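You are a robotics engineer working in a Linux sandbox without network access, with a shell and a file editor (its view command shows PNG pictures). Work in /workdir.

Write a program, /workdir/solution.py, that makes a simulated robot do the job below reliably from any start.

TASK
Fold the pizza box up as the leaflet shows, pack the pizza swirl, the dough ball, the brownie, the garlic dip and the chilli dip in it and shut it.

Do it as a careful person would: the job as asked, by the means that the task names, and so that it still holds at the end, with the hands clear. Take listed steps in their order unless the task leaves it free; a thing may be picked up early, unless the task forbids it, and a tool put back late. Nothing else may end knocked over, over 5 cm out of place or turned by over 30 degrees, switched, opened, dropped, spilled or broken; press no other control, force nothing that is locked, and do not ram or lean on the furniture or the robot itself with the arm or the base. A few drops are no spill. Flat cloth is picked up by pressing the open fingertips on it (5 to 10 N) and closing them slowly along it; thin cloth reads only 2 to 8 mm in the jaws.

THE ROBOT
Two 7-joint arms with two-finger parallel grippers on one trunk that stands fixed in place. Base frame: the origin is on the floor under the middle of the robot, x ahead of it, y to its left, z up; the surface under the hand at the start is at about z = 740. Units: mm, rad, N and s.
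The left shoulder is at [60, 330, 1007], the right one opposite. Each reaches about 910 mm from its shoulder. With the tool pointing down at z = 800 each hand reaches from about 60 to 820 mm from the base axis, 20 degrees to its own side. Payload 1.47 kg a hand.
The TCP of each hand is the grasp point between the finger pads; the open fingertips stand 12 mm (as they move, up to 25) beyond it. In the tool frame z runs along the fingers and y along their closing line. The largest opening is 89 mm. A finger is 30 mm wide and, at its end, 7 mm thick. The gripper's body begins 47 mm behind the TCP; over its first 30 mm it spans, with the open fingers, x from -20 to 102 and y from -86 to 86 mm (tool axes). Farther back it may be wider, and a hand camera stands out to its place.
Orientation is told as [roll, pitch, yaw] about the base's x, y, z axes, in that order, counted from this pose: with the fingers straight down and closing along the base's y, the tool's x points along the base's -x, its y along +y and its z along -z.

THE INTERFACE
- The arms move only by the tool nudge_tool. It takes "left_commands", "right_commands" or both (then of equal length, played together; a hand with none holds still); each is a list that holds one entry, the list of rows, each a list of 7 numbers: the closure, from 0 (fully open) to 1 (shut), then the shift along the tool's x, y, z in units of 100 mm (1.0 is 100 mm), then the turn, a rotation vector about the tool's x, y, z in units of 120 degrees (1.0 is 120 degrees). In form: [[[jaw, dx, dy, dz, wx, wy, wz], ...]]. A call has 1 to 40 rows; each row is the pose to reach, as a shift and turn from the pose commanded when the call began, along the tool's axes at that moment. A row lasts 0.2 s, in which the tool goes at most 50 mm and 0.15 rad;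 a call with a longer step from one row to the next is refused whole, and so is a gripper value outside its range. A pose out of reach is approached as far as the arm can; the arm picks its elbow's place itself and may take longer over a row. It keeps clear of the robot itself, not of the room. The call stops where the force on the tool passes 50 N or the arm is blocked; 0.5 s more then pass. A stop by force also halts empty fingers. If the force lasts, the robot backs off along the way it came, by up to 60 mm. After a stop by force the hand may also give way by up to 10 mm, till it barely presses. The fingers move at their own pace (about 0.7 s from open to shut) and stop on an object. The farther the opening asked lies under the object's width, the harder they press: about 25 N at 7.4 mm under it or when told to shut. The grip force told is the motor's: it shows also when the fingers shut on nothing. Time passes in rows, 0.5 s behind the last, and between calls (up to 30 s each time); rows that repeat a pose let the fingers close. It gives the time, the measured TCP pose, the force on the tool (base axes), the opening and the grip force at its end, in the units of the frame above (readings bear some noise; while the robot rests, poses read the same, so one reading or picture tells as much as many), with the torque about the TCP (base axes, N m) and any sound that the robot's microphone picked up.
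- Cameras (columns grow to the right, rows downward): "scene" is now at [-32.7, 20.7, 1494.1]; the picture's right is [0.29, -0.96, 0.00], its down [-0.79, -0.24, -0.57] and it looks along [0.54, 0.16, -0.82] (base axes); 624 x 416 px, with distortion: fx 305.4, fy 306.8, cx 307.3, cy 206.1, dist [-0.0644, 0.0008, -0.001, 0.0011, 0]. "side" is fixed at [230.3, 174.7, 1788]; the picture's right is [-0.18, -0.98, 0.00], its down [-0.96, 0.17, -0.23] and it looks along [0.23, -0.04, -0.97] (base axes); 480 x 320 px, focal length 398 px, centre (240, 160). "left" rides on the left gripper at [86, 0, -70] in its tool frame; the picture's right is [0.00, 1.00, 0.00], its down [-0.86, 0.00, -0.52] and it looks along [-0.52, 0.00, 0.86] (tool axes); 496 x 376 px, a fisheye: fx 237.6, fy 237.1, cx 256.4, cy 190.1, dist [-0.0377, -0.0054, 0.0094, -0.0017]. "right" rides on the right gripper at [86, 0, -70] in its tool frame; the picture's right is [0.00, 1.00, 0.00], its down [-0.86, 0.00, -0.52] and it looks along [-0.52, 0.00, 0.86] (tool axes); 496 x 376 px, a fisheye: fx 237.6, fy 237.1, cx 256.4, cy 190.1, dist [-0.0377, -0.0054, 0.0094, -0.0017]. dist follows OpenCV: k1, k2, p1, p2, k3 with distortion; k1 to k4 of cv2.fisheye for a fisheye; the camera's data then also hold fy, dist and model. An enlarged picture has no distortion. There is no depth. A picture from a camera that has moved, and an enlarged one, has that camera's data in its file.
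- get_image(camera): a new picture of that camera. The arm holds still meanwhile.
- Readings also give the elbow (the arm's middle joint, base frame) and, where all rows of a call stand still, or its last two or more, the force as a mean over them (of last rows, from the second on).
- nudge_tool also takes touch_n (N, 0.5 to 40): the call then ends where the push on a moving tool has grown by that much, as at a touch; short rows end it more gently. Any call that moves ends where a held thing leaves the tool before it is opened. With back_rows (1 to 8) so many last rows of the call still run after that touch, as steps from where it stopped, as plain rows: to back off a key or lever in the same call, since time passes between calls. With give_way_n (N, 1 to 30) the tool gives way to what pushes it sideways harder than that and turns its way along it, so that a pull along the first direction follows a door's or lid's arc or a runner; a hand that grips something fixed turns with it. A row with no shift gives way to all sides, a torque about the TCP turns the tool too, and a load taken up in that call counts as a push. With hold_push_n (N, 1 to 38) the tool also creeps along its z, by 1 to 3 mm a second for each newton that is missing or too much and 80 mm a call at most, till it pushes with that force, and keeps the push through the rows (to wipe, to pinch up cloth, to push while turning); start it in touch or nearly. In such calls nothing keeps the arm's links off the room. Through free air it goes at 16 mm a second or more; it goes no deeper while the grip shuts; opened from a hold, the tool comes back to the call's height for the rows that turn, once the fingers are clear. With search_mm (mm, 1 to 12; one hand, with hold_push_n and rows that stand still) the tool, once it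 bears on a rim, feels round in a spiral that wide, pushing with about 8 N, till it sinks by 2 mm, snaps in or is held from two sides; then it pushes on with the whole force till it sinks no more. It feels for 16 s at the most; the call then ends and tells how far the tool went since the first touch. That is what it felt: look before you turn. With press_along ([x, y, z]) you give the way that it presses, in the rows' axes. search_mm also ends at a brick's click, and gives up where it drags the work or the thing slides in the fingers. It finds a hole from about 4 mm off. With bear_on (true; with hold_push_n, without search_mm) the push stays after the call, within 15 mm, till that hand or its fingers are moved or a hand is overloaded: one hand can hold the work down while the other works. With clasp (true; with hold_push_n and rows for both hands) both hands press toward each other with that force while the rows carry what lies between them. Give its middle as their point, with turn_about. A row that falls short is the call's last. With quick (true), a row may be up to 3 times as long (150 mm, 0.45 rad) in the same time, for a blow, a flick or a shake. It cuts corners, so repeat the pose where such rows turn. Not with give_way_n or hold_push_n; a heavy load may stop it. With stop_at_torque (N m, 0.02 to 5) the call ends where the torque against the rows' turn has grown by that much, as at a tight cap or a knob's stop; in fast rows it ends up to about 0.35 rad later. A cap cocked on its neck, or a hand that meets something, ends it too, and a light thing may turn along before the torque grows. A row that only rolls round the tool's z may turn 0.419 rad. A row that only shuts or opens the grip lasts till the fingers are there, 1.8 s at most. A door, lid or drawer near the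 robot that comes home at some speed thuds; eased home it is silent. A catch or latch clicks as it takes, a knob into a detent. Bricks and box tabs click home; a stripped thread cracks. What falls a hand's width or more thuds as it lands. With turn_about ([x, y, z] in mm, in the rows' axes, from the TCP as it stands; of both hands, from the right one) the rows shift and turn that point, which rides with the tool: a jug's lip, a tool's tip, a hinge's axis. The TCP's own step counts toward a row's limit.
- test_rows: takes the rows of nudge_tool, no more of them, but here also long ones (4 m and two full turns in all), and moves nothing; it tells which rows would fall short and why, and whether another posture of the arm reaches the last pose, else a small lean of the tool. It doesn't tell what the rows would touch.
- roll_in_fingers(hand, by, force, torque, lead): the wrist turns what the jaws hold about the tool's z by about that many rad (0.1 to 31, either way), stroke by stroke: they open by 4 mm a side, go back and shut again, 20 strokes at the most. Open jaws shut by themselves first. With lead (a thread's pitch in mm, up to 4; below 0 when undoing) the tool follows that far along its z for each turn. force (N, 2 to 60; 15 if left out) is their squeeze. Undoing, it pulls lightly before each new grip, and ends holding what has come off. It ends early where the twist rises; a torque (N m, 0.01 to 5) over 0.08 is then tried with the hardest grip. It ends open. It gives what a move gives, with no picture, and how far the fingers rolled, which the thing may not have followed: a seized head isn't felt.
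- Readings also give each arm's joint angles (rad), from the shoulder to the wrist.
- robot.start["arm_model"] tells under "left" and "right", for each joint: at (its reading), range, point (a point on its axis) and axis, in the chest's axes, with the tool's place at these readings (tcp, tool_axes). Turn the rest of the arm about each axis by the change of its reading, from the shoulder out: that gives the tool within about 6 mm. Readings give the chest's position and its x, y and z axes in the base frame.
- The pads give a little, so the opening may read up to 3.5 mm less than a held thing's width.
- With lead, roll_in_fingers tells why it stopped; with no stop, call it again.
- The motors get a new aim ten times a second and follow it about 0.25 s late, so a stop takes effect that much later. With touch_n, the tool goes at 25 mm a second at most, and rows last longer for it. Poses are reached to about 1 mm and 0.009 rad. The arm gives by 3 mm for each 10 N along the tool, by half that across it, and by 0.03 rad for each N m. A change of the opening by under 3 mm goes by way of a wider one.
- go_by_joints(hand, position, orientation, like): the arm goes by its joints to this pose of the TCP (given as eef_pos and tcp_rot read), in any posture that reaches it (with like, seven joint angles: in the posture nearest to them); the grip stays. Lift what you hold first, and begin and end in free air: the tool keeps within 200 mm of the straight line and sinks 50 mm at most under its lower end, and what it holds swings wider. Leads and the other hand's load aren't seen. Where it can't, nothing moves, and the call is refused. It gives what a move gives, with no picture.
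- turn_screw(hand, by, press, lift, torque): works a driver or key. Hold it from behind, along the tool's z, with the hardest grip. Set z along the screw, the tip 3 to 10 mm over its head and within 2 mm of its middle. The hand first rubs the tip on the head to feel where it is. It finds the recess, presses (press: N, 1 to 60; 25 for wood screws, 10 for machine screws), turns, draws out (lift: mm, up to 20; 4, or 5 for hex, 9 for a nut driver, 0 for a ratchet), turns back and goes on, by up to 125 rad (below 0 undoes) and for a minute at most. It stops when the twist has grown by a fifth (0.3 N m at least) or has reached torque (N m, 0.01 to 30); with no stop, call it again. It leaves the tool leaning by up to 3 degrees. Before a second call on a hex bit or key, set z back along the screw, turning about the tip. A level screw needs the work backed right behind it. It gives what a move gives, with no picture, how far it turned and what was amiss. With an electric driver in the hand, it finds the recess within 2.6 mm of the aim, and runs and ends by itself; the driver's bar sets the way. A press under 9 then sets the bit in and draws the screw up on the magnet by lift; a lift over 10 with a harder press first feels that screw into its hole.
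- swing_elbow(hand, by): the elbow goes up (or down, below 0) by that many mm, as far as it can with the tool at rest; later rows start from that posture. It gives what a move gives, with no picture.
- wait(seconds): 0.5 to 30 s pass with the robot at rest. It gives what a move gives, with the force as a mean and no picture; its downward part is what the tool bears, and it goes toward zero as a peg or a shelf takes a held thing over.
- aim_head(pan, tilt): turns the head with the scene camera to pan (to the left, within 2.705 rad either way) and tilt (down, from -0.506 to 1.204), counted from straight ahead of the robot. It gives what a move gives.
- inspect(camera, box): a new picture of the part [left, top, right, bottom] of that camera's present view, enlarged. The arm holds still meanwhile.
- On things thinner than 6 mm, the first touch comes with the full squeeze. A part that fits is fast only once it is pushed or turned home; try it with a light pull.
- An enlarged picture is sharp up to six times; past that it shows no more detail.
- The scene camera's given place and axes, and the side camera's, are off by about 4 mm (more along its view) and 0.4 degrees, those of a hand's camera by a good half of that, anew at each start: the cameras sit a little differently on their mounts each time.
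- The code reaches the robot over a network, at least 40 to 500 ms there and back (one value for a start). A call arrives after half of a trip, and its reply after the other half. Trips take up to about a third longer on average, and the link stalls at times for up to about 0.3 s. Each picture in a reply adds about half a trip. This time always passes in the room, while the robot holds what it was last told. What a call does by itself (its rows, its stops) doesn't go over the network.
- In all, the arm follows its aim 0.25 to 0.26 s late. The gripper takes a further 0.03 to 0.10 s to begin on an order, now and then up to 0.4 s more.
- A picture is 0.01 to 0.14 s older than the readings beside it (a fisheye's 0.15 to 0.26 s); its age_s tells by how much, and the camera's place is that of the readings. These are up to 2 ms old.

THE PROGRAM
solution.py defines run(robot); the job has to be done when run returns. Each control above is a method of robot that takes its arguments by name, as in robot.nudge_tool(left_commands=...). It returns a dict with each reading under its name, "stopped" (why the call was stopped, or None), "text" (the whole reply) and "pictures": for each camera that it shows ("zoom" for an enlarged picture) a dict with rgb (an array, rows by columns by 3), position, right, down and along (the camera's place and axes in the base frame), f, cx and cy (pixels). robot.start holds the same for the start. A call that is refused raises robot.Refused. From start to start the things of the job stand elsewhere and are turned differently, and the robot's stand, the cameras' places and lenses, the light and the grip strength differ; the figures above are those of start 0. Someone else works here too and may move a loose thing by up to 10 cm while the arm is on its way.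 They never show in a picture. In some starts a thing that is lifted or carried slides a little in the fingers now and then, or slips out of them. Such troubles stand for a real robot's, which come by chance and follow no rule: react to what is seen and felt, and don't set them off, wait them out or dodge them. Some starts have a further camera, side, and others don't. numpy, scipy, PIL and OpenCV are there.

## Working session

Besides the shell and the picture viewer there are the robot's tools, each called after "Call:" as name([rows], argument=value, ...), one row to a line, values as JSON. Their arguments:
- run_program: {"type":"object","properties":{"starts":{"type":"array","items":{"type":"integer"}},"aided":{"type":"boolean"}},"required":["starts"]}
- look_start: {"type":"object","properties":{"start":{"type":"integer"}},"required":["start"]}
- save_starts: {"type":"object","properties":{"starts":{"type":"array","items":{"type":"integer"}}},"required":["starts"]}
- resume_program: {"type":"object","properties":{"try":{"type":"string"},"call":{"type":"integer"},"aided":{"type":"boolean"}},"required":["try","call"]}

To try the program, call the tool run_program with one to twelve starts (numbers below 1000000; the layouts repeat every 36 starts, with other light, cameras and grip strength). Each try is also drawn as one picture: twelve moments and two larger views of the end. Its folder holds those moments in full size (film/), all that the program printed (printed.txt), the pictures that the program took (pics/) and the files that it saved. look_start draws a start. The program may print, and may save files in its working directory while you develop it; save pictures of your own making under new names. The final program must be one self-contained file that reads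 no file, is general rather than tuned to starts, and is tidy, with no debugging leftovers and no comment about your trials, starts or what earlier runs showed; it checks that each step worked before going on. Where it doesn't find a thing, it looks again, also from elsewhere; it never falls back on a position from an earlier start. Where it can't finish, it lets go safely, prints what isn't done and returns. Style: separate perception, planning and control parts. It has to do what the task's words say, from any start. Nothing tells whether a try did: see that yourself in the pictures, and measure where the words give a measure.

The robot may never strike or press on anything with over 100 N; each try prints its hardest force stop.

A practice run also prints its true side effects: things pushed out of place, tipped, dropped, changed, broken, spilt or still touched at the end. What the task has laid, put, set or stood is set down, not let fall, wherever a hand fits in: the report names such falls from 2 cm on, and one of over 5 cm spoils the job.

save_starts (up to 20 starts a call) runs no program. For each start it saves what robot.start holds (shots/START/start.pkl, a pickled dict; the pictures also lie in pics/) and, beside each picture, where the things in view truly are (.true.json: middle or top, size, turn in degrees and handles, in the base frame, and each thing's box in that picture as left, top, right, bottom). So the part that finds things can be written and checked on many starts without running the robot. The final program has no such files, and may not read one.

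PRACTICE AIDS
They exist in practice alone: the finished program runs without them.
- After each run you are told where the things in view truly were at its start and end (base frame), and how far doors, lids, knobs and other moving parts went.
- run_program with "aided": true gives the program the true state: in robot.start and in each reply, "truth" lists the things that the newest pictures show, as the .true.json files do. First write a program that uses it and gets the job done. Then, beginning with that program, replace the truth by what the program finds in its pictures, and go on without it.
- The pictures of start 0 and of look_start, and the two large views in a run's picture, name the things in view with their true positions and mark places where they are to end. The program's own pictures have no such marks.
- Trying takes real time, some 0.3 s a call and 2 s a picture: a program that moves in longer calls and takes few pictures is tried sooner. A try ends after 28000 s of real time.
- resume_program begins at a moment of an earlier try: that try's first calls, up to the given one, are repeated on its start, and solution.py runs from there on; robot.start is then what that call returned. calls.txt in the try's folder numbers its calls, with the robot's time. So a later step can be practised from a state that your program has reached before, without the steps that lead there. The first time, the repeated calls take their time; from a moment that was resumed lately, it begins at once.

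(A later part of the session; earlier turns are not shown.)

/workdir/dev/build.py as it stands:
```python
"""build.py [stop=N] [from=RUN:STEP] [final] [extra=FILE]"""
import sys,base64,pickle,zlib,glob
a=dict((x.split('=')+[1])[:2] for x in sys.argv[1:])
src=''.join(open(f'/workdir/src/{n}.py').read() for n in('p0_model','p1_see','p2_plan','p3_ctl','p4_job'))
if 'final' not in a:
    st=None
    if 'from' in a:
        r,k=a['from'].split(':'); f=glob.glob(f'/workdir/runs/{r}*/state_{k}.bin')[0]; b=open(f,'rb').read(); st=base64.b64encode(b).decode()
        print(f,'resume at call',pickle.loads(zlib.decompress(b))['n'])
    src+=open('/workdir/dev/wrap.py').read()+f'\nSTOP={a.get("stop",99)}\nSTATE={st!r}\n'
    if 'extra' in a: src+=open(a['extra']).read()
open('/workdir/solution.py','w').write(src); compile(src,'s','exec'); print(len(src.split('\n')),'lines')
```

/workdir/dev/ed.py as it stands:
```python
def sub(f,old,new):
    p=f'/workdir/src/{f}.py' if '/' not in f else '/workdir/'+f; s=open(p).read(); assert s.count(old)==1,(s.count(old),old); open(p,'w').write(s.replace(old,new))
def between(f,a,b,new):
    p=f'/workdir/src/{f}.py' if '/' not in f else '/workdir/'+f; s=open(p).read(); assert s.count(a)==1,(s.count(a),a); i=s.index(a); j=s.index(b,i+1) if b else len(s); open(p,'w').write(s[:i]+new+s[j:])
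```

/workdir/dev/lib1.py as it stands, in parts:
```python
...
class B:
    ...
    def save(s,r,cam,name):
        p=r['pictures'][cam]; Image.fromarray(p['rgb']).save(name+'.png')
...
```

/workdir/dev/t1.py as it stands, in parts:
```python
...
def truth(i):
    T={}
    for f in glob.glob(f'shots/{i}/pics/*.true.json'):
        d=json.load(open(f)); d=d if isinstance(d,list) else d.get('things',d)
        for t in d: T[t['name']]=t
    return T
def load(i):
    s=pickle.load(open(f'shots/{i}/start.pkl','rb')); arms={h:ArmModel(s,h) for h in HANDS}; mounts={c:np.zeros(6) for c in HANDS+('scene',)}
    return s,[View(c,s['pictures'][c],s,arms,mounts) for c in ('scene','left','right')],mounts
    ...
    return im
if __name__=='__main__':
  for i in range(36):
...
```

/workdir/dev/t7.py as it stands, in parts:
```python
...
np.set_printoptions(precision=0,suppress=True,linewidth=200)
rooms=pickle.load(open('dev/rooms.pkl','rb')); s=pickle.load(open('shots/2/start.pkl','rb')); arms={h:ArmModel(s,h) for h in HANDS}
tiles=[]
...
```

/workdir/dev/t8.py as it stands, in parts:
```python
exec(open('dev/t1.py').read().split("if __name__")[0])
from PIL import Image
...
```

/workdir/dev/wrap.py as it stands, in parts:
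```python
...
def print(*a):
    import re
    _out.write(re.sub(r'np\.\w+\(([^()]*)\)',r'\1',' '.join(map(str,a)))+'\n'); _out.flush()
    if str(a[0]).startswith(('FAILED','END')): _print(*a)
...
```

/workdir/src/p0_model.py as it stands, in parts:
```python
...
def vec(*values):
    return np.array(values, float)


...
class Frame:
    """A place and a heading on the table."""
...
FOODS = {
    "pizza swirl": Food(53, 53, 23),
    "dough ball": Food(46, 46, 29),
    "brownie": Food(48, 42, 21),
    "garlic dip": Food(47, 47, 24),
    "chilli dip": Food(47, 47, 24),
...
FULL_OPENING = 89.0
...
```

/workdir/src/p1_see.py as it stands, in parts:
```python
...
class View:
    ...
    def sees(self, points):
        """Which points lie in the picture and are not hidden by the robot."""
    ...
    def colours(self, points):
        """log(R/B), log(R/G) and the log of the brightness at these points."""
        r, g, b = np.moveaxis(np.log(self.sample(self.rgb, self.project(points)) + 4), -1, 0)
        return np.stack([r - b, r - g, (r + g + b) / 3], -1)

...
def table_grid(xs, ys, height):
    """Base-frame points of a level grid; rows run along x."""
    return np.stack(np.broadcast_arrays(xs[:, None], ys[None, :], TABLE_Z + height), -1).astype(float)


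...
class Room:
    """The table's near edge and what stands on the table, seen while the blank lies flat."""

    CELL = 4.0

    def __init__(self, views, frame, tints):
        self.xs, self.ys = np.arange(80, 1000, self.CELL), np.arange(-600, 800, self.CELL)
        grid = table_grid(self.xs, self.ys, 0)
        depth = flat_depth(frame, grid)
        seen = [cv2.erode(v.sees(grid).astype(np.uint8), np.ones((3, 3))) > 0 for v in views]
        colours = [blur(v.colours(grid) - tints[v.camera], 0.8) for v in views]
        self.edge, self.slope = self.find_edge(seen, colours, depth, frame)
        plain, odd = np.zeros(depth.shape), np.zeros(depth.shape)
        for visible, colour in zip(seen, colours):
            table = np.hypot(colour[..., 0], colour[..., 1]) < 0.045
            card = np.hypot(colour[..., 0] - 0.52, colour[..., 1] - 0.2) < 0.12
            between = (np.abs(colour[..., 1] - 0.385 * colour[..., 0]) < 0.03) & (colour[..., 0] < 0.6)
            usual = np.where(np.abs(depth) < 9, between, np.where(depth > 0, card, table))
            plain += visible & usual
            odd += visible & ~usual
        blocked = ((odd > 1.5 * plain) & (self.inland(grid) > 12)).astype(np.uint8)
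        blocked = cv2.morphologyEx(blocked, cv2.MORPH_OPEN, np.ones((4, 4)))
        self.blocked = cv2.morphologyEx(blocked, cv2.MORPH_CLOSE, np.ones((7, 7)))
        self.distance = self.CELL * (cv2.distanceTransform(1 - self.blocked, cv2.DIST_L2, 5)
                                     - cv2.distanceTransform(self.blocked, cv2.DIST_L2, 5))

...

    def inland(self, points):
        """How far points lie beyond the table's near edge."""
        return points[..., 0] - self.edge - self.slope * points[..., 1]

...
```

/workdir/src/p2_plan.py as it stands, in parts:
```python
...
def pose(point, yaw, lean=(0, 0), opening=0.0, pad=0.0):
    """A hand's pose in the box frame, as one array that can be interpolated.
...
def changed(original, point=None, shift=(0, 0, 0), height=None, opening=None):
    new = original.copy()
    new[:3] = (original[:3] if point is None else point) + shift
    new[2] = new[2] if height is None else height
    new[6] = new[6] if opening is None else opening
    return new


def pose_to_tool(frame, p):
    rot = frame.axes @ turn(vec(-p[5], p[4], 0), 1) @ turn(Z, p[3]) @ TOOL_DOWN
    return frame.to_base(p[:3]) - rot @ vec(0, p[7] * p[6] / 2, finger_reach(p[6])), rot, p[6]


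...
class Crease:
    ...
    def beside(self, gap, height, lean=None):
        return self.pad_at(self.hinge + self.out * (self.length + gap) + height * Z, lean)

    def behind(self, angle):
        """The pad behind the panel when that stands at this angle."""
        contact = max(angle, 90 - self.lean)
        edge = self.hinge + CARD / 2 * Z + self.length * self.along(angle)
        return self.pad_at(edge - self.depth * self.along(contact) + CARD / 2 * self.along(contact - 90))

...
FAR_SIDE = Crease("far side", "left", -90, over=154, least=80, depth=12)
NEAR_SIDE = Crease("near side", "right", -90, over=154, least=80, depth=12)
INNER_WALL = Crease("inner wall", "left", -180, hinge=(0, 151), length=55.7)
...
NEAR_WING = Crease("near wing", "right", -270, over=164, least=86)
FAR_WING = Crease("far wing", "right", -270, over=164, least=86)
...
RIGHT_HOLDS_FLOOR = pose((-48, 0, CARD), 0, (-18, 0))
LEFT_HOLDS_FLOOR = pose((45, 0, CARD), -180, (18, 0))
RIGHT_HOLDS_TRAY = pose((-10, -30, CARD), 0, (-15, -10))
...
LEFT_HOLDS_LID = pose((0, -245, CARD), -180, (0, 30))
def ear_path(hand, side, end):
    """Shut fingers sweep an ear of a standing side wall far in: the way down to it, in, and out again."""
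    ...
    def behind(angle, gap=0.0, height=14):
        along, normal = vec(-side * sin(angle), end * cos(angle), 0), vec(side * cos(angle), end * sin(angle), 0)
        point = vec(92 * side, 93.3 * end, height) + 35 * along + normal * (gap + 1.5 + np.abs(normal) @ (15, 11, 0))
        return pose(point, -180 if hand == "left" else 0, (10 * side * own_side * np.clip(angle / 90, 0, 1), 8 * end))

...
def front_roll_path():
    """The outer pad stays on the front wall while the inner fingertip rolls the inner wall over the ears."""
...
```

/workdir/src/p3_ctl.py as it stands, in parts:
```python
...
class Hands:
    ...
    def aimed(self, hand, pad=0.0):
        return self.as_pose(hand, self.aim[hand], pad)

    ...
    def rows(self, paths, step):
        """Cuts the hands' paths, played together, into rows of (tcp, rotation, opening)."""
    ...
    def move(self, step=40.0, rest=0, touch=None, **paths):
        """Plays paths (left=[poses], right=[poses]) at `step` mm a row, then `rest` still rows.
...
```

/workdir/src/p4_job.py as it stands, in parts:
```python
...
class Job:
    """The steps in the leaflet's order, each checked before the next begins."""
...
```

View /workdir/sheet_scene0.png

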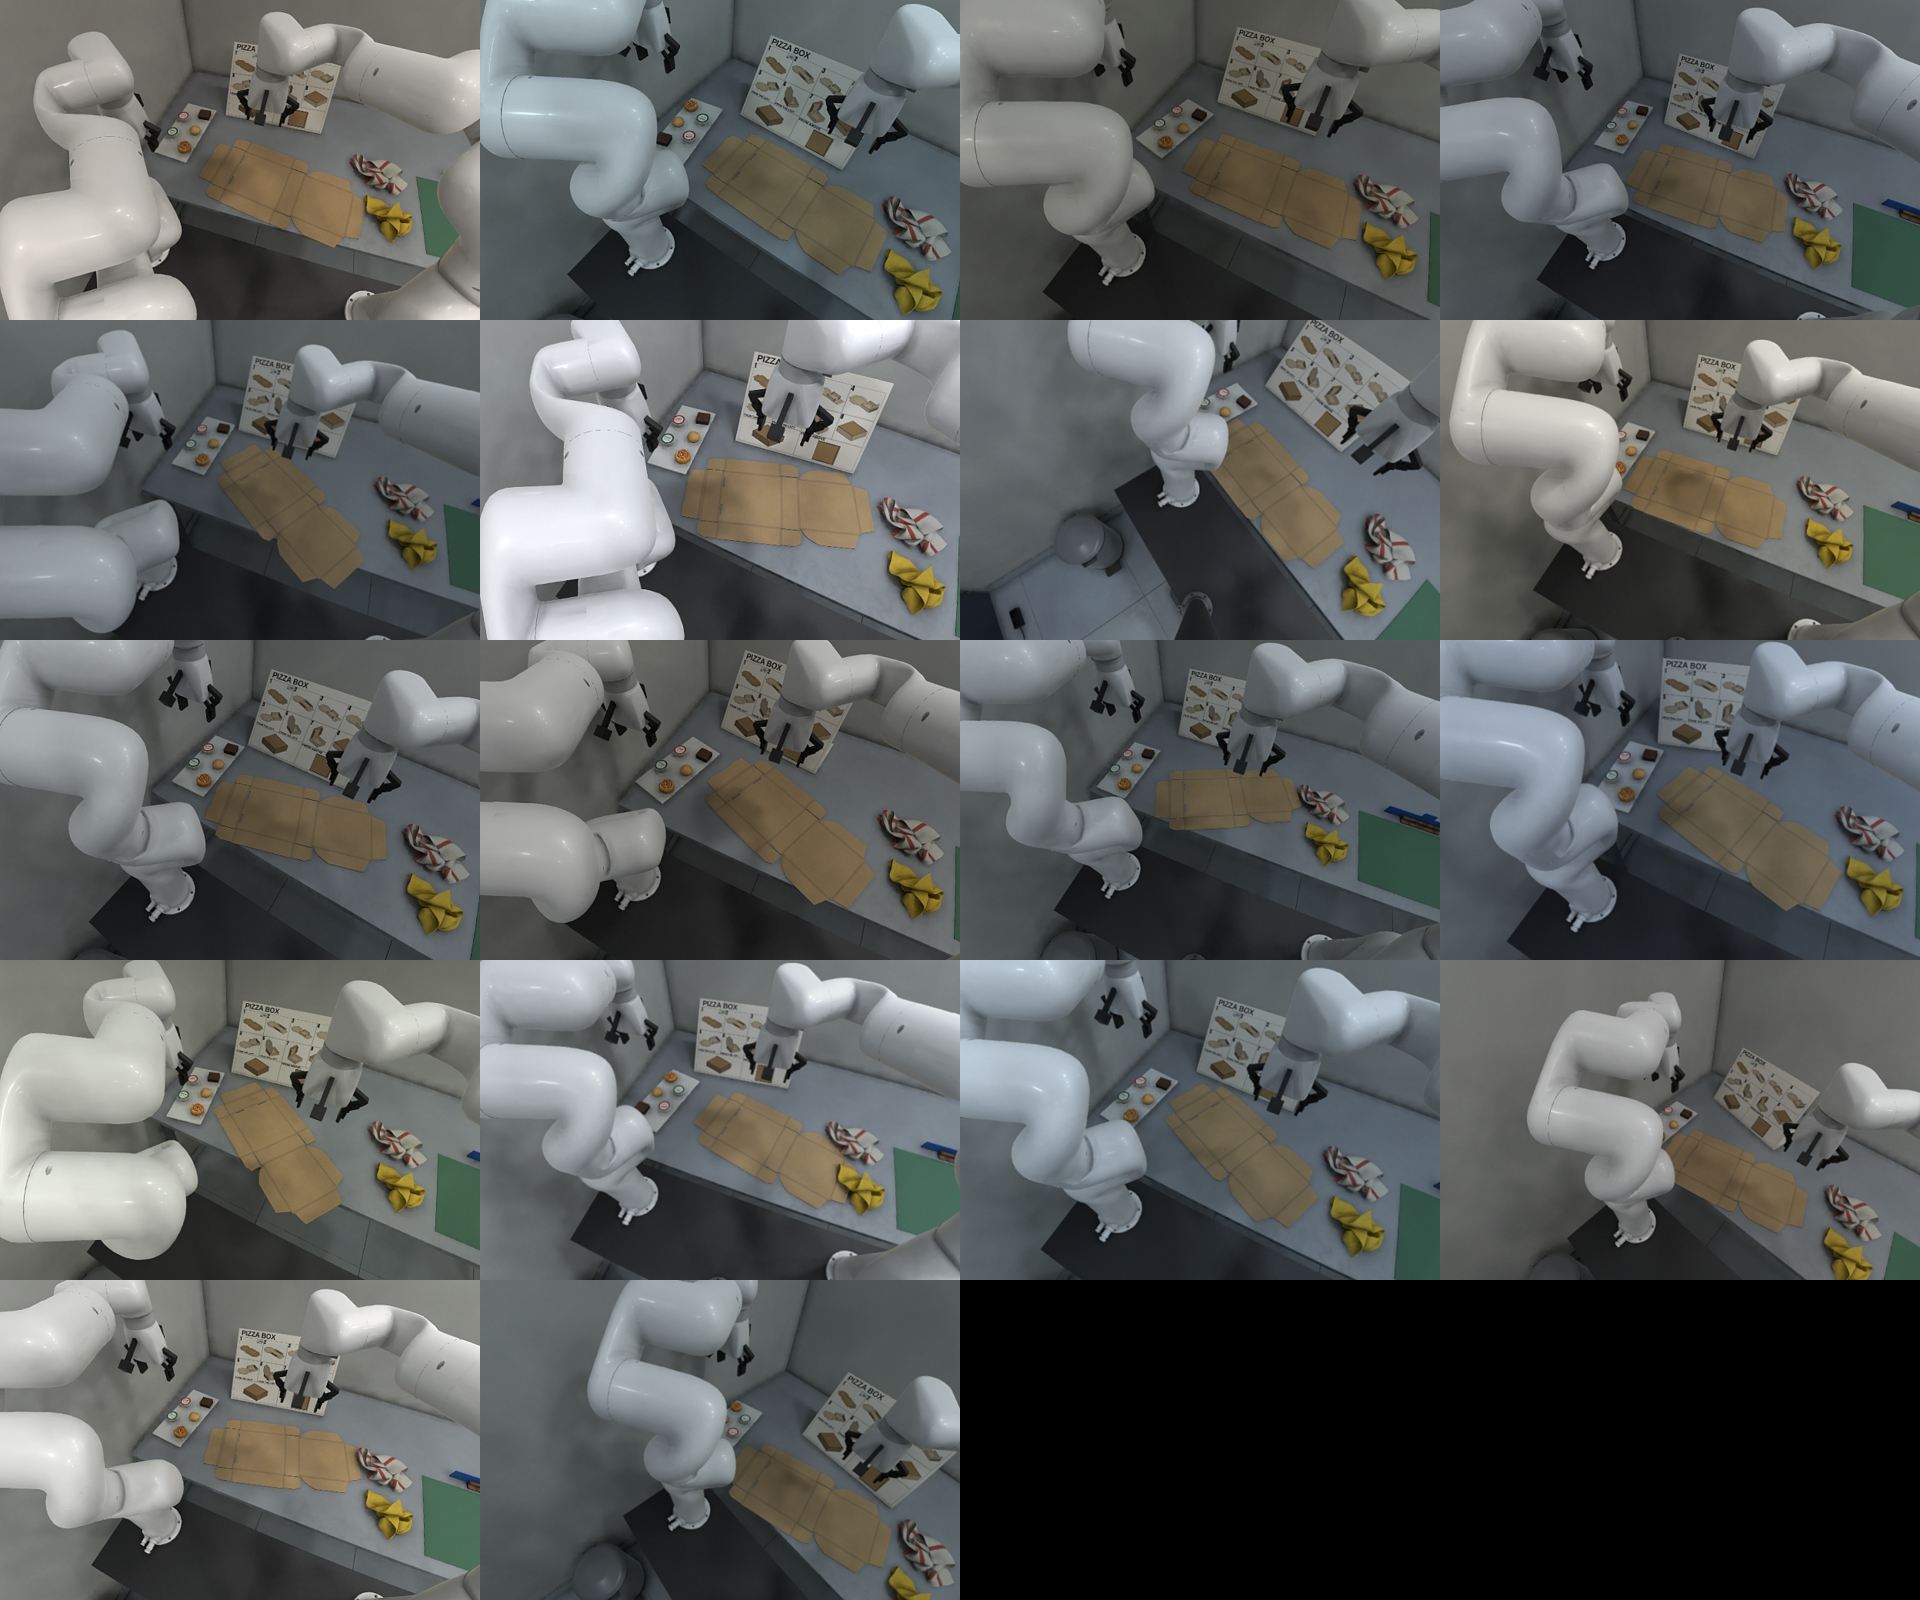

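```bash
cd /workdir; cat > dev/t9.py <<'E'
exec(open('dev/t1.py').read().split("if __name__")[0])
rooms=pickle.load(open('dev/rooms.pkl','rb'))
from PIL import Image
import matplotlib; matplotlib.use('Agg')
import matplotlib.pyplot as plt
fig,ax=plt.subplots(6,6,figsize=(18,12))
for i in range(36):
    s,vs,mounts=load(i); d=rooms[i][0]
    xs=np.arange(d['edge']+30,d['edge']+500,4.); ys=np.arange(440,800,2.)
    G=table_grid(xs,ys,0); a=ax.flat[i]
    for v in vs[:2]:
        c=v.colours(G)[...,2]; ok=v.sees(G); c=np.where(ok,c,np.nan); a.plot(ys,np.nanmedian(c,0))
    T=truth(i); a.set_title('%d e%d s%.2f food %d'%(i,d['edge'],d['slope'],max(T[n]['centre'][1] for n in FOODS if n in T)),fontsize=9); a.grid()
plt.tight_layout(); plt.savefig('v.png',dpi=90)
E
python dev/t9.py 2>&1 | tail -3
```

```text
    import matplotlib; matplotlib.use('Agg')
    ^^^^^^^^^^^^^^^^^
ModuleNotFoundError: No module named 'matplotlib'
```

```bash
cd /workdir; cat > dev/t9.py <<'E'
exec(open('dev/t1.py').read().split("if __name__")[0])
import warnings; warnings.simplefilter('ignore')
rooms=pickle.load(open('dev/rooms.pkl','rb'))
from PIL import Image
tiles=[]
for i in range(36):
    s,vs,mounts=load(i); d=rooms[i][0]
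    xs=np.arange(d['edge']+30,d['edge']+500,4.); ys=np.arange(440,800,1.5)
    G=table_grid(xs,ys,0); im=np.full((150,240,3),255,np.uint8)
    for y in range(500,800,50): im[:,int((y-440)/1.5)]=200
    for v,col in zip(vs[:2],((255,0,0),(0,0,255))):
        c=v.colours(G)[...,2]; ok=v.sees(G); c=np.nanmedian(np.where(ok,c,np.nan),0); c=c-np.nanmedian(c)
        for j,q in enumerate(c):
            if q==q: cv2.circle(im,(j,int(60-150*q)),1,col,-1)
    T=truth(i); cv2.putText(im,'%d e%d s%.2f food %d'%(i,d['edge'],d['slope'],max(T[n]['centre'][1] for n in FOODS if n in T)),(3,145),0,.45,(0,0,0)); im[:,0]=0; im[0]=0; tiles.append(im)
Image.fromarray(np.vstack([np.hstack(tiles[6*k:6*k+6]) for k in range(6)])).save('v.png')
E
python dev/t9.py 2>&1 | tail -3
```

```text
(no output)
```

View /workdir/v.png

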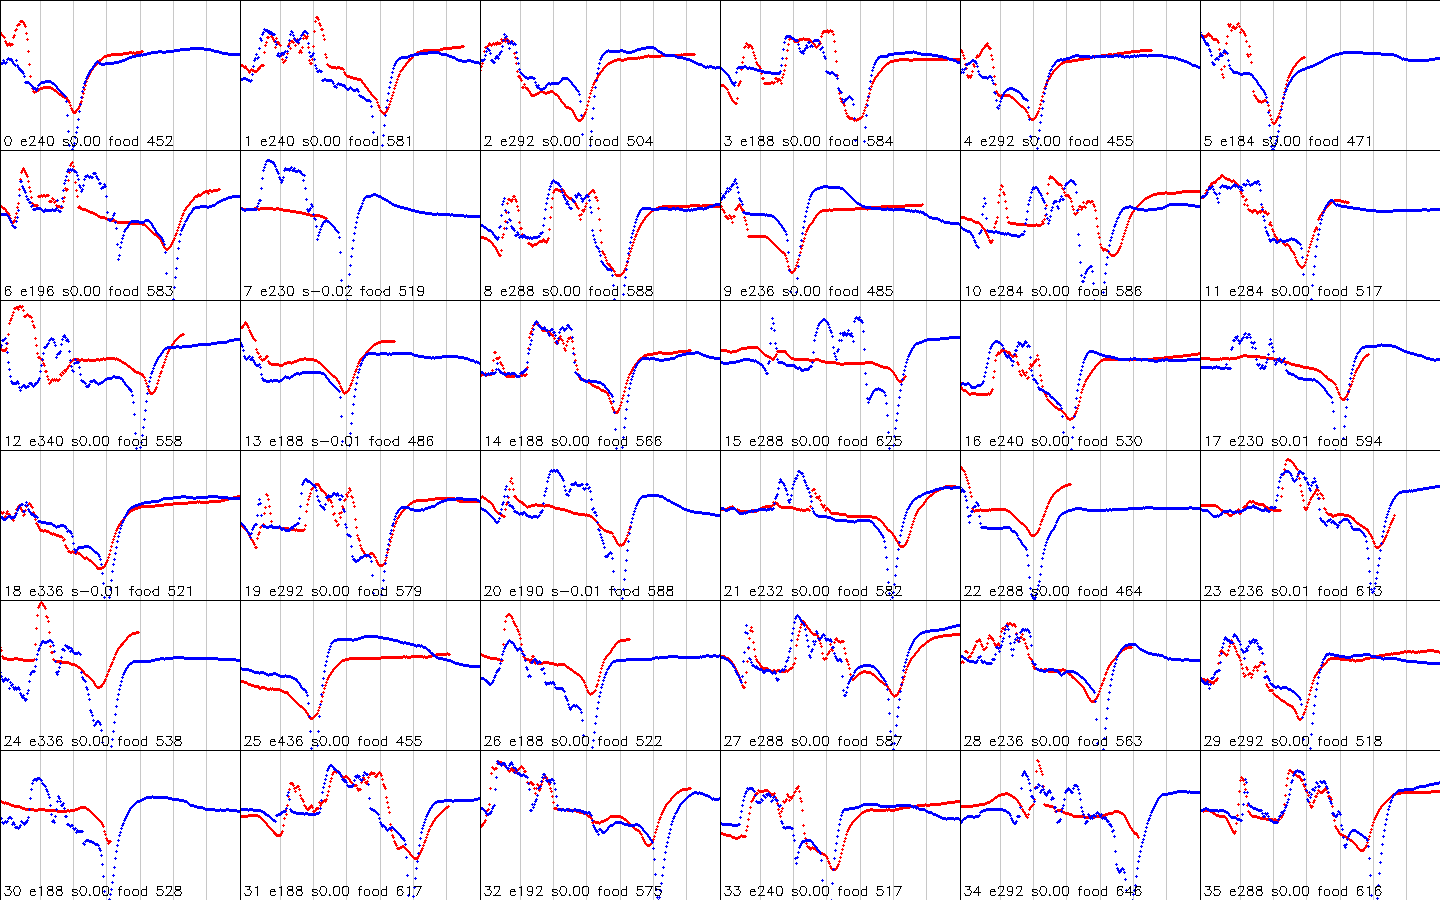

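```bash
cd /workdir; cp -r src dev/src_051; cat > /tmp/e.py <<'E'
exec(open('/workdir/dev/ed.py').read())
sub('p1_see','''    """The table's near edge and what stands on the table, seen while the blank lies flat."""''','''    """The table's near edge, the wall at its left end and what stands on it, seen while the blank lies flat."""''')
sub('p1_see','''        plain, odd = np.zeros''','''        self.wall = self.find_wall(views)
        plain, odd = np.zeros''')
sub('p1_see','''    def inland(self, points):''','''    def find_wall(self, views):
        """The y of the dark joint between the table and the wall; far off if there is none."""
        ys = np.arange(400, 900, 2.0)
        grid = table_grid(self.edge + np.arange(30, 500, 8.0), ys, 0)
        dips = []
        for view in views:
            hidden = ~view.sees(grid)
            light = np.ma.median(np.ma.array(view.colours(grid)[..., 2], mask=hidden | (hidden.mean(0) > 0.7)), axis=0)
            dips.append((np.minimum(light[:-36], light[36:]) - light[18:-18]).filled(0))
        dip = np.maximum(dips, 0).sum(0)
        return ys[18 + np.argmax(dip)] + 6 if dip.max() > 0.1 else ys[-1]

    def inland(self, points):''')
E
python /tmp/e.py; cat > dev/t9.py <<'E'
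exec(open('dev/t1.py').read().split("if __name__")[0])
rooms=pickle.load(open('dev/rooms.pkl','rb')); o=''
for i in range(36):
    s,vs,mounts=load(i); r=Room.__new__(Room); r.__dict__=rooms[i][0]; r.wall=r.find_wall(vs); T=truth(i)
    L=[t for n,t in T.items() if 'leaflet' in n]
    print(i,'e%d w%d (scene %d)'%(r.edge,r.wall,r.find_wall(vs[:1])),vec(*rooms[i][1]),'food',max(T[n]['centre'][1] for n in FOODS if n in T),max(T[n]['centre'][0] for n in FOODS if n in T),'leaf',L and L[0]['centre'])
pickle.dump(rooms,open('dev/rooms.pkl','wb'))
E
python dev/t9.py; grep -h "moved" runs/051*/out.txt | awk '{print}' | python -c "
import sys,re
for l in sys.stdin:
    m=re.search(r'moved \[(.*?)\]',l); v=[float(x) for x in m.group(1).split()]
    if max(map(abs,v[:2]))>22: print(l[:110])"
```

```text
0 e240 w554 (scene 898) [401.   61.9  -8.3] food 452.0 630.0 leaf []
1 e240 w652 (scene 898) [434.8 173.6  -3.1] food 581.0 548.0 leaf []
2 e292 w604 (scene 592) [478.  121.2   1.7] food 504.0 642.0 leaf []
3 e188 w656 (scene 656) [368.1 182.6   4.1] food 584.0 624.0 leaf []
4 e292 w556 (scene 554) [466.8  96.  -33.3] food 455.0 671.0 leaf []
5 e184 w554 (scene 898) [369.5 109.7  19.6] food 471.0 595.0 leaf []
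6 e196 w700 (scene 516) [329.  255.   -1.1] food 583.0 479.0 leaf []
7 e230 w602 (scene 898) [380.6 182.4   2.6] food 519.0 543.0 leaf []
8 e288 w652 (scene 660) [447.1 232.8  17.9] food 588.0 611.0 leaf []
9 e236 w554 (scene 552) [452.6  90.9 -23. ] food 485.0 547.0 leaf []
10 e284 w656 (scene 678) [449.3 175.9  26.1] food 586.0 555.0 leaf []
11 e284 w606 (scene 898) [461.4 121.2 -15.4] food 517.0 569.0 leaf []
12 e340 w652 (scene 520) [508.4 204.9 -36. ] food 558.0 625.0 leaf []
13 e188 w604 (scene 898) [413.2  50.7 -12.9] food 486.0 550.0 leaf []
14 e188 w652 (scene 648) [463.8 187.9 -25.6] food 566.0 537.0 leaf []
15 e288 w698 (scene 898) [417.  287.7  11.9] food 625.0 565.0 leaf []
16 e240 w604 (scene 604) [451.2 134.1  14.7] food 530.0 587.0 leaf []
17 e230 w652 (scene 898) [366.2 186.9  15.1] food 594.0 504.0 leaf [711.0, 86.0, 873.0]
18 e336 w604 (scene 578) [474.8 168.7   7.9] food 521.0 798.0 leaf []
19 e292 w648 (scene 654) [618.3 187.9  -0.8] food 579.0 640.0 leaf []
20 e190 w652 (scene 898) [459.2 190.2  -8.6] food 588.0 521.0 leaf []
21 e232 w702 (scene 898) [409.6 179.5  22.5] food 582.0 529.0 leaf []
22 e288 w556 (scene 898) [535.8 127.2   3.5] food 464.0 604.0 leaf []
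23 e236 w704 (scene 898) [428.1 259.4 -10.1] food 613.0 550.0 leaf []
24 e336 w606 (scene 472) [482.3 165.9  -2.6] food 538.0 664.0 leaf []
25 e436 w556 (scene 552) [650.7  45.3 -34.5] food 455.0 769.0 leaf []
26 e188 w606 (scene 462) [417.6 112.7  11. ] food 522.0 509.0 leaf []
27 e288 w704 (scene 530) [466.6 181.   25. ] food 587.0 644.0 leaf []
28 e236 w654 (scene 898) [415.5 133.3 -17.1] food 563.0 520.0 leaf []
29 e292 w604 (scene 454) [472.9 130.3 -32.4] food 518.0 560.0 leaf []
30 e188 w604 (scene 898) [369.3 121.6  18.3] food 528.0 538.0 leaf []
31 e188 w700 (scene 558) [373.4 207.9  -1. ] food 617.0 613.0 leaf []
32 e192 w712 (scene 694) [482.  164.8  -3. ] food 575.0 474.0 leaf []
33 e240 w606 (scene 466) [511.3 158.  -10.2] food 517.0 632.0 leaf []
34 e292 w700 (scene 898) [552.  250.4 -24.6] food 646.0 553.0 leaf []
35 e288 w708 (scene 544) [468.9 215.1 -16.9] food 616.0 630.0 leaf []
```

```bash
cd /workdir; cat > dev/x2.py <<'E'

def long_rows(H, paths):
    frame=H.eyes.frame; last={h:H.aimed(h,p[0][7]) for h,p in paths.items()}; rows=[]; idx=[]
    for i in range(max(map(len,paths.values()))):
        goal={h:p[min(i,len(p)-1)] for h,p in paths.items()}
        n=int(np.ceil(max(max(abs(goal[h][3]-last[h][3])/80,.1) for h in paths)))
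        for k in range(1,n+1):
            rows.append({h:pose_to_tool(frame,last[h]+(goal[h]-last[h])*k/n) for h in paths}); idx.append(i)
        last=goal
    cmd={}
    for hand in paths:
        tcp,rot,_=H.aim[hand]
        cmd[f"{hand}_commands"]=[[[float(np.clip(1-o/FULL_OPENING,0,1)),*((p-tcp)@rot/100).tolist(),*(Rotation.from_matrix(rot.T@r).as_rotvec()/np.radians(120)).tolist()] for p,r,o in (row[hand] for row in rows)]]
    return cmd,idx
def up(p): return changed(p,height=100)
def ear(h,s,e,extra=0):
    d,i,o=ear_path(h,s,e); P=[d[0],d[1],i[3],i[12],i[21],i[-1]]
    for p in P: p[4]+=extra
    return P
def seqs():
    def cr(c,dy=0): return [changed(p,shift=dy*Y) for p in (up(c.beside(8,9,6)),c.beside(8,9,6),c.beside(9,5),c.behind(90),c.behind(c.over))]
    def two(p): return [up(p),p]
    catch,roll=front_roll_path()
    S={'far':dict(left=cr(FAR_SIDE),right=two(RIGHT_HOLDS_FLOOR)),
       'near':dict(right=cr(NEAR_SIDE),left=two(LEFT_HOLDS_FLOOR)),
       'near60':dict(right=cr(NEAR_SIDE,-60),left=two(changed(LEFT_HOLDS_FLOOR,shift=-60*Y))),
       'nbe':dict(right=ear('right',-1,-1),left=two(changed(LEFT_HOLDS_FLOOR,shift=-60*Y))),
       'nfe':dict(left=ear('left',-1,1),right=two(RIGHT_HOLDS_TRAY)),
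       'nfe15':dict(left=ear('left',-1,1,15),right=two(RIGHT_HOLDS_TRAY)),
       'roll':dict(left=[up(INNER_WALL.beside(8,9,6)),INNER_WALL.beside(8,9,6),catch[0],catch[-1],roll[3],roll[-1]],right=two(RIGHT_HOLDS_TRAY)),
       'seatA':dict(left=two(pose((50,93.3,18),-180,(0,0),8)),right=[pose((-45,-30,100),-90,(-10,-22)),pose((-45,93,56),-90,(-10,-22))]),
       'seatB':dict(left=two(pose((50,93.3,20),-180,(15,0),8)),right=[pose((-55,-30,100),-90,(-10,-22)),pose((-55,93,56),-90,(-10,-22))]),
       'seatC':dict(left=two(pose((55,93.3,20),-180,(20,0),8)),right=[pose((-50,-30,100),0,(-5,-25)),pose((-50,93,56),0,(-5,-25))]),
       'fwing':dict(right=cr(FAR_WING),left=two(LEFT_HOLDS_LID)),
       'nwing':dict(right=cr(NEAR_WING),left=two(LEFT_HOLDS_LID)),
       }
    return S
def experiment(job):
    H=job.hands
    job.eyes.frame=Frame(420,150,0); H.move(left=[pose((0,200,200),-180)],right=[pose((0,-280,200),-135)])
    R={}
    for name,paths in seqs().items():
        for x in (300,340,380,420,480,540):
            for y in (110,190,270):
                job.eyes.frame=Frame(x,y,0); cmd,idx=long_rows(H,paths)
                try: t=job.robot.test_rows(**cmd)['text']
                except job.robot.Refused as e: t='REFUSED '+str(e)
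                R[name,x,y]=(t,idx)
    pickle.dump(R,open('map.pkl','wb'))
Job.steps=lambda self:[('exp',lambda:experiment(self))]
E
python dev/build.py extra=dev/x2.py
```

```text
1642 lines
```

Call:
run_program(starts=[31], aided=true)

```text
start 31: the program ran to its end; ended at 96 s after 218 calls; force stops 0; side effects: none; picture: runs/060_start31/film.png
truly, at the start (base frame, mm): pizza box middle [374.0, 210.0, 741.0], turned 179.0 degrees; pizza swirl middle [424.0, 528.0, 761.0], turned 95.0 degrees; pizza box inside top [374.0, 208.0, 743.0], turned 179.0 degrees; dough ball middle [518.0, 536.0, 764.0], turned 135.0 degrees; brownie middle [613.0, 544.0, 760.0], turned 103.0 degrees; garlic dip middle [464.0, 609.0, 762.0], turned -85.0 degrees; chilli dip middle [560.0, 617.0, 762.0], turned -65.0 degrees; pizza box back wall middle [371.0, 86.0, 741.0], turned to -0.0 degrees (shut 90.0, open 0.0); pizza box left back ear middle [489.0, 85.0, 741.0], turned to 0.0 degrees (shut 90.0, open 0.0); pizza box lid middle [369.0, -32.0, 741.0], turned to 0.0 degrees (shut 90.0, open 0.0); white serving board middle [515.0, 576.0, 745.0], turned -85.0 degrees; pizza box right back ear middle [253.0, 89.0, 741.0], turned to 0.0 degrees (shut 90.0, open 0.0); pizza box inner wall middle [377.0, 392.0, 741.0], turned to -0.0 degrees (shut 90.0, open 0.0); pizza box left lid wing middle [477.0, -37.0, 741.0], turned to 0.0 degrees (shut 90.0, open 0.0); pizza box wall top middle [377.0, 363.0, 741.0], turned to -0.0 degrees (shut 90.0, open 0.0); pizza box right lid wing middle [261.0, -33.0, 741.0], turned to 0.0 degrees (shut 90.0, open 0.0)
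truly, at the end (base frame, mm): pizza box middle [374.0, 210.0, 741.0], turned 179.0 degrees; pizza swirl middle [424.0, 528.0, 761.0], turned 95.0 degrees; pizza box inside top [374.0, 208.0, 743.0], turned 179.0 degrees; dough ball middle [518.0, 536.0, 764.0], turned 135.0 degrees; brownie middle [613.0, 544.0, 760.0], turned 103.0 degrees; garlic dip middle [464.0, 609.0, 762.0], turned -85.0 degrees; chilli dip middle [560.0, 617.0, 762.0], turned -65.0 degrees; pizza box wall top middle [377.0, 363.0, 741.0], turned to -0.0 degrees (shut 90.0, open 0.0); pizza box front wall middle [376.0, 333.0, 741.0], turned to -0.0 degrees (shut 90.0, open 0.0); pizza box lid flap middle [367.0, -145.0, 741.0], turned to 0.0 degrees (shut 90.0, open 0.0); pizza box inner wall middle [377.0, 392.0, 741.0], turned to -0.0 degrees (shut 90.0, open 0.0); red-striped towel middle [489.0, -220.0, 759.0]; pizza box left front ear middle [494.0, 330.0, 741.0], turned to -0.0 degrees (shut 90.0, open 0.0); pizza box left lid wing middle [477.0, -37.0, 741.0], turned to 0.0 degrees (shut 90.0, open 0.0); pizza box lid middle [369.0, -32.0, 741.0], turned to 0.0 degrees (shut 90.0, open 0.0); yellow cloth middle [318.0, -254.0, 760.0]
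truly, parts that move: pizza box back wall turns from 90 (shut) to 0 (open) degrees: -0 at the start, -0 to -0 on the way, -0 at the end; pizza box left back ear turns from 90 (shut) to 0 (open) degrees: 0 at the start, 0 to 0 on the way, 0 at the end; pizza box lid turns from 90 (shut) to 0 (open) degrees: 0 at the start, 0 to 0 on the way, 0 at the end; pizza box right back ear turns from 90 (shut) to 0 (open) degrees: 0 at the start, 0 to 0 on the way, 0 at the end; pizza box inner wall turns from 90 (shut) to 0 (open) degrees: -0 at the start, -0 to -0 on the way, -0 at the end; pizza box left lid wing turns from 90 (shut) to 0 (open) degrees: 0 at the start, 0 to 0 on the way, 0 at the end; pizza box wall top turns from 90 (shut) to 0 (open) degrees: -0 at the start, -0 to -0 on the way, -0 at the end; pizza box right lid wing turns from 90 (shut) to 0 (open) degrees: 0 at the start, 0 to 0 on the way, 0 at the end
END t=6
```

```bash
cd /workdir; python - <<'E'
import pickle,collections,re
R=pickle.load(open('runs/060_start31/map.pkl','rb'))
c=collections.Counter(re.sub(r'-?\d+\.?\d*','#',t)[:330] for t,_ in R.values())
for k,v in c.most_common(7): print(v,k,'\n')
print(R['near',300,270]); print(R['seatA',420,190])
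E
```

```text
195 every row is in reach 

6 right hand would fall short: row #, # (row #: the arm would meet the other arm; short by # mm and # rad; another posture of the arm reaches the last pose) 

2 left hand would fall short: row #, #, #, # (row #: joint #, # at its end (# is at the shoulder); short by # mm and # rad; another posture of the arm reaches the last pose) 

2 left hand would fall short: row # (row #: joint #, # at its end (# is at the shoulder); short by # mm and # rad; another posture of the arm reaches the last pose) 

2 right hand would fall short: row # (row #: the arm would meet the robot's body; short by # mm and # rad; another posture of the arm reaches the last pose) 

1 left hand would fall short: row # (row #: the arm is stretched; short by # mm and # rad; another posture of the arm reaches the last pose) 

1 right hand would fall short: row #, # (row #: the arm would meet the other arm; short by # mm and # rad; no clear posture reaches the last pose from here; it does with the tool turned by [#, #, #] rad about the base axes) 

('right hand would fall short: row 1, 2 (row 1: the arm would meet the other arm; short by 20.0 mm and 0.035 rad; no clear posture reaches the last pose from here; it does with the tool turned by [0.0, 0.262, 0.0] rad about the base axes)', [0, 1, 2, 3, 4])
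('every row is in reach', [0, 1])
```

```bash
cd /workdir; python - <<'E'
import pickle,collections,re
R=pickle.load(open('runs/060_start31/map.pkl','rb'))
for k,(t,idx) in R.items():
    if not t.startswith('every'): print(k,t[:150],idx)
E
```

```text
('far', 540, 110) left hand would fall short: row 4 (row 4: the arm is stretched; short by 3.0 mm and 0.087 rad; another posture of the arm reaches the last pose) [0, 0, 1, 2, 3, 4]
('near', 300, 190) right hand would fall short: row 3, 4 (row 3: the arm would meet the other arm; short by 8.0 mm and 0.227 rad; another posture of the arm reaches the  [0, 1, 2, 3, 4]
('near', 300, 270) right hand would fall short: row 1, 2 (row 1: the arm would meet the other arm; short by 20.0 mm and 0.035 rad; no clear posture reaches the last pose [0, 1, 2, 3, 4]
('near', 340, 190) right hand would fall short: row 3, 4 (row 3: the arm would meet the other arm; short by 5.0 mm and 0.157 rad; another posture of the arm reaches the  [0, 1, 2, 3, 4]
('near', 340, 270) right hand would fall short: row 3, 4 (row 3: the arm would meet the other arm; short by 6.0 mm and 0.192 rad; another posture of the arm reaches the  [0, 1, 2, 3, 4]
('near', 380, 270) right hand would fall short: row 3, 4 (row 3: the arm would meet the other arm; short by 4.0 mm and 0.14 rad; another posture of the arm reaches the l [0, 1, 2, 3, 4]
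('near60', 300, 270) right hand would fall short: row 3, 4 (row 3: the arm would meet the other arm; short by 8.0 mm and 0.244 rad; another posture of the arm reaches the  [0, 1, 2, 3, 4]
('near60', 340, 270) right hand would fall short: row 3, 4 (row 3: the arm would meet the other arm; short by 7.0 mm and 0.209 rad; another posture of the arm reaches the  [0, 1, 2, 3, 4]
('near60', 380, 270) right hand would fall short: row 3 (row 3: the arm would meet the other arm; short by 3.0 mm and 0.07 rad; another posture of the arm reaches the last [0, 1, 2, 3, 4]
('nfe', 300, 110) left hand would fall short: row 2, 3, 4, 5 (row 2: joint 2, 4 at its end (1 is at the shoulder); short by 7.0 mm and 0.0 rad; another posture of the a [0, 0, 1, 2, 3, 4, 5]
('nfe', 300, 190) left hand would fall short: row 2, 3, 4, 5 (row 2: joint 2, 4 at its end (1 is at the shoulder); short by 27.0 mm and 0.0 rad; another posture of the  [0, 0, 1, 2, 3, 4, 5]
('nfe', 300, 270) left hand would fall short: row 2, 3, 4 (row 2: the arm would meet the robot's body; short by 15.0 mm and 0.0 rad; another posture of the arm reaches  [0, 0, 1, 2, 3, 4, 5]
('nfe', 340, 110) left hand would fall short: row 3 (row 3: joint 2, 4 at its end (1 is at the shoulder); short by 27.0 mm and 0.0 rad; another posture of the arm reach [0, 0, 1, 2, 3, 4, 5]
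('nfe', 340, 190) left hand would fall short: row 3, 4 (row 3: joint 2, 4 at its end (1 is at the shoulder); short by 65.0 mm and 0.0 rad; another posture of the arm re [0, 0, 1, 2, 3, 4, 5]
('nfe', 340, 270) left hand would fall short: row 3 (row 3: joint 2, 4 at its end (1 is at the shoulder); short by 25.0 mm and 0.0 rad; another posture of the arm reach [0, 0, 1, 2, 3, 4, 5]
('fwing', 540, 190) right hand would fall short: row 4 (row 4: the arm is stretched; short by 3.0 mm and 0.087 rad; another posture of the arm reaches the last pose) [0, 0, 1, 2, 3, 4]
('fwing', 540, 270) right hand would fall short: row 4, 5 (row 4: the arm is stretched; short by 8.0 mm and 0.227 rad; another posture of the arm reaches the last pose) [0, 0, 1, 2, 3, 4]
('nwing', 300, 110) right hand would fall short: row 4, 5 (row 4: joint 4, 7 at its end (1 is at the shoulder); short by 8.0 mm and 0.262 rad; another posture of the arm  [0, 0, 1, 2, 3, 4]
('nwing', 300, 190) right hand would fall short: row 4 (row 4: the arm would meet the robot's body; short by 2.0 mm and 0.07 rad; another posture of the arm reaches the l [0, 0, 1, 2, 3, 4]
('nwing', 340, 110) right hand would fall short: row 4 (row 4: joint 4, 7 at its end (1 is at the shoulder); short by 4.0 mm and 0.087 rad; another posture of the arm rea [0, 0, 1, 2, 3, 4]
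('nwing', 340, 190) right hand would fall short: row 4 (row 4: the arm would meet the robot's body; short by 2.0 mm and 0.07 rad; another posture of the arm reaches the l [0, 0, 1, 2, 3, 4]
```

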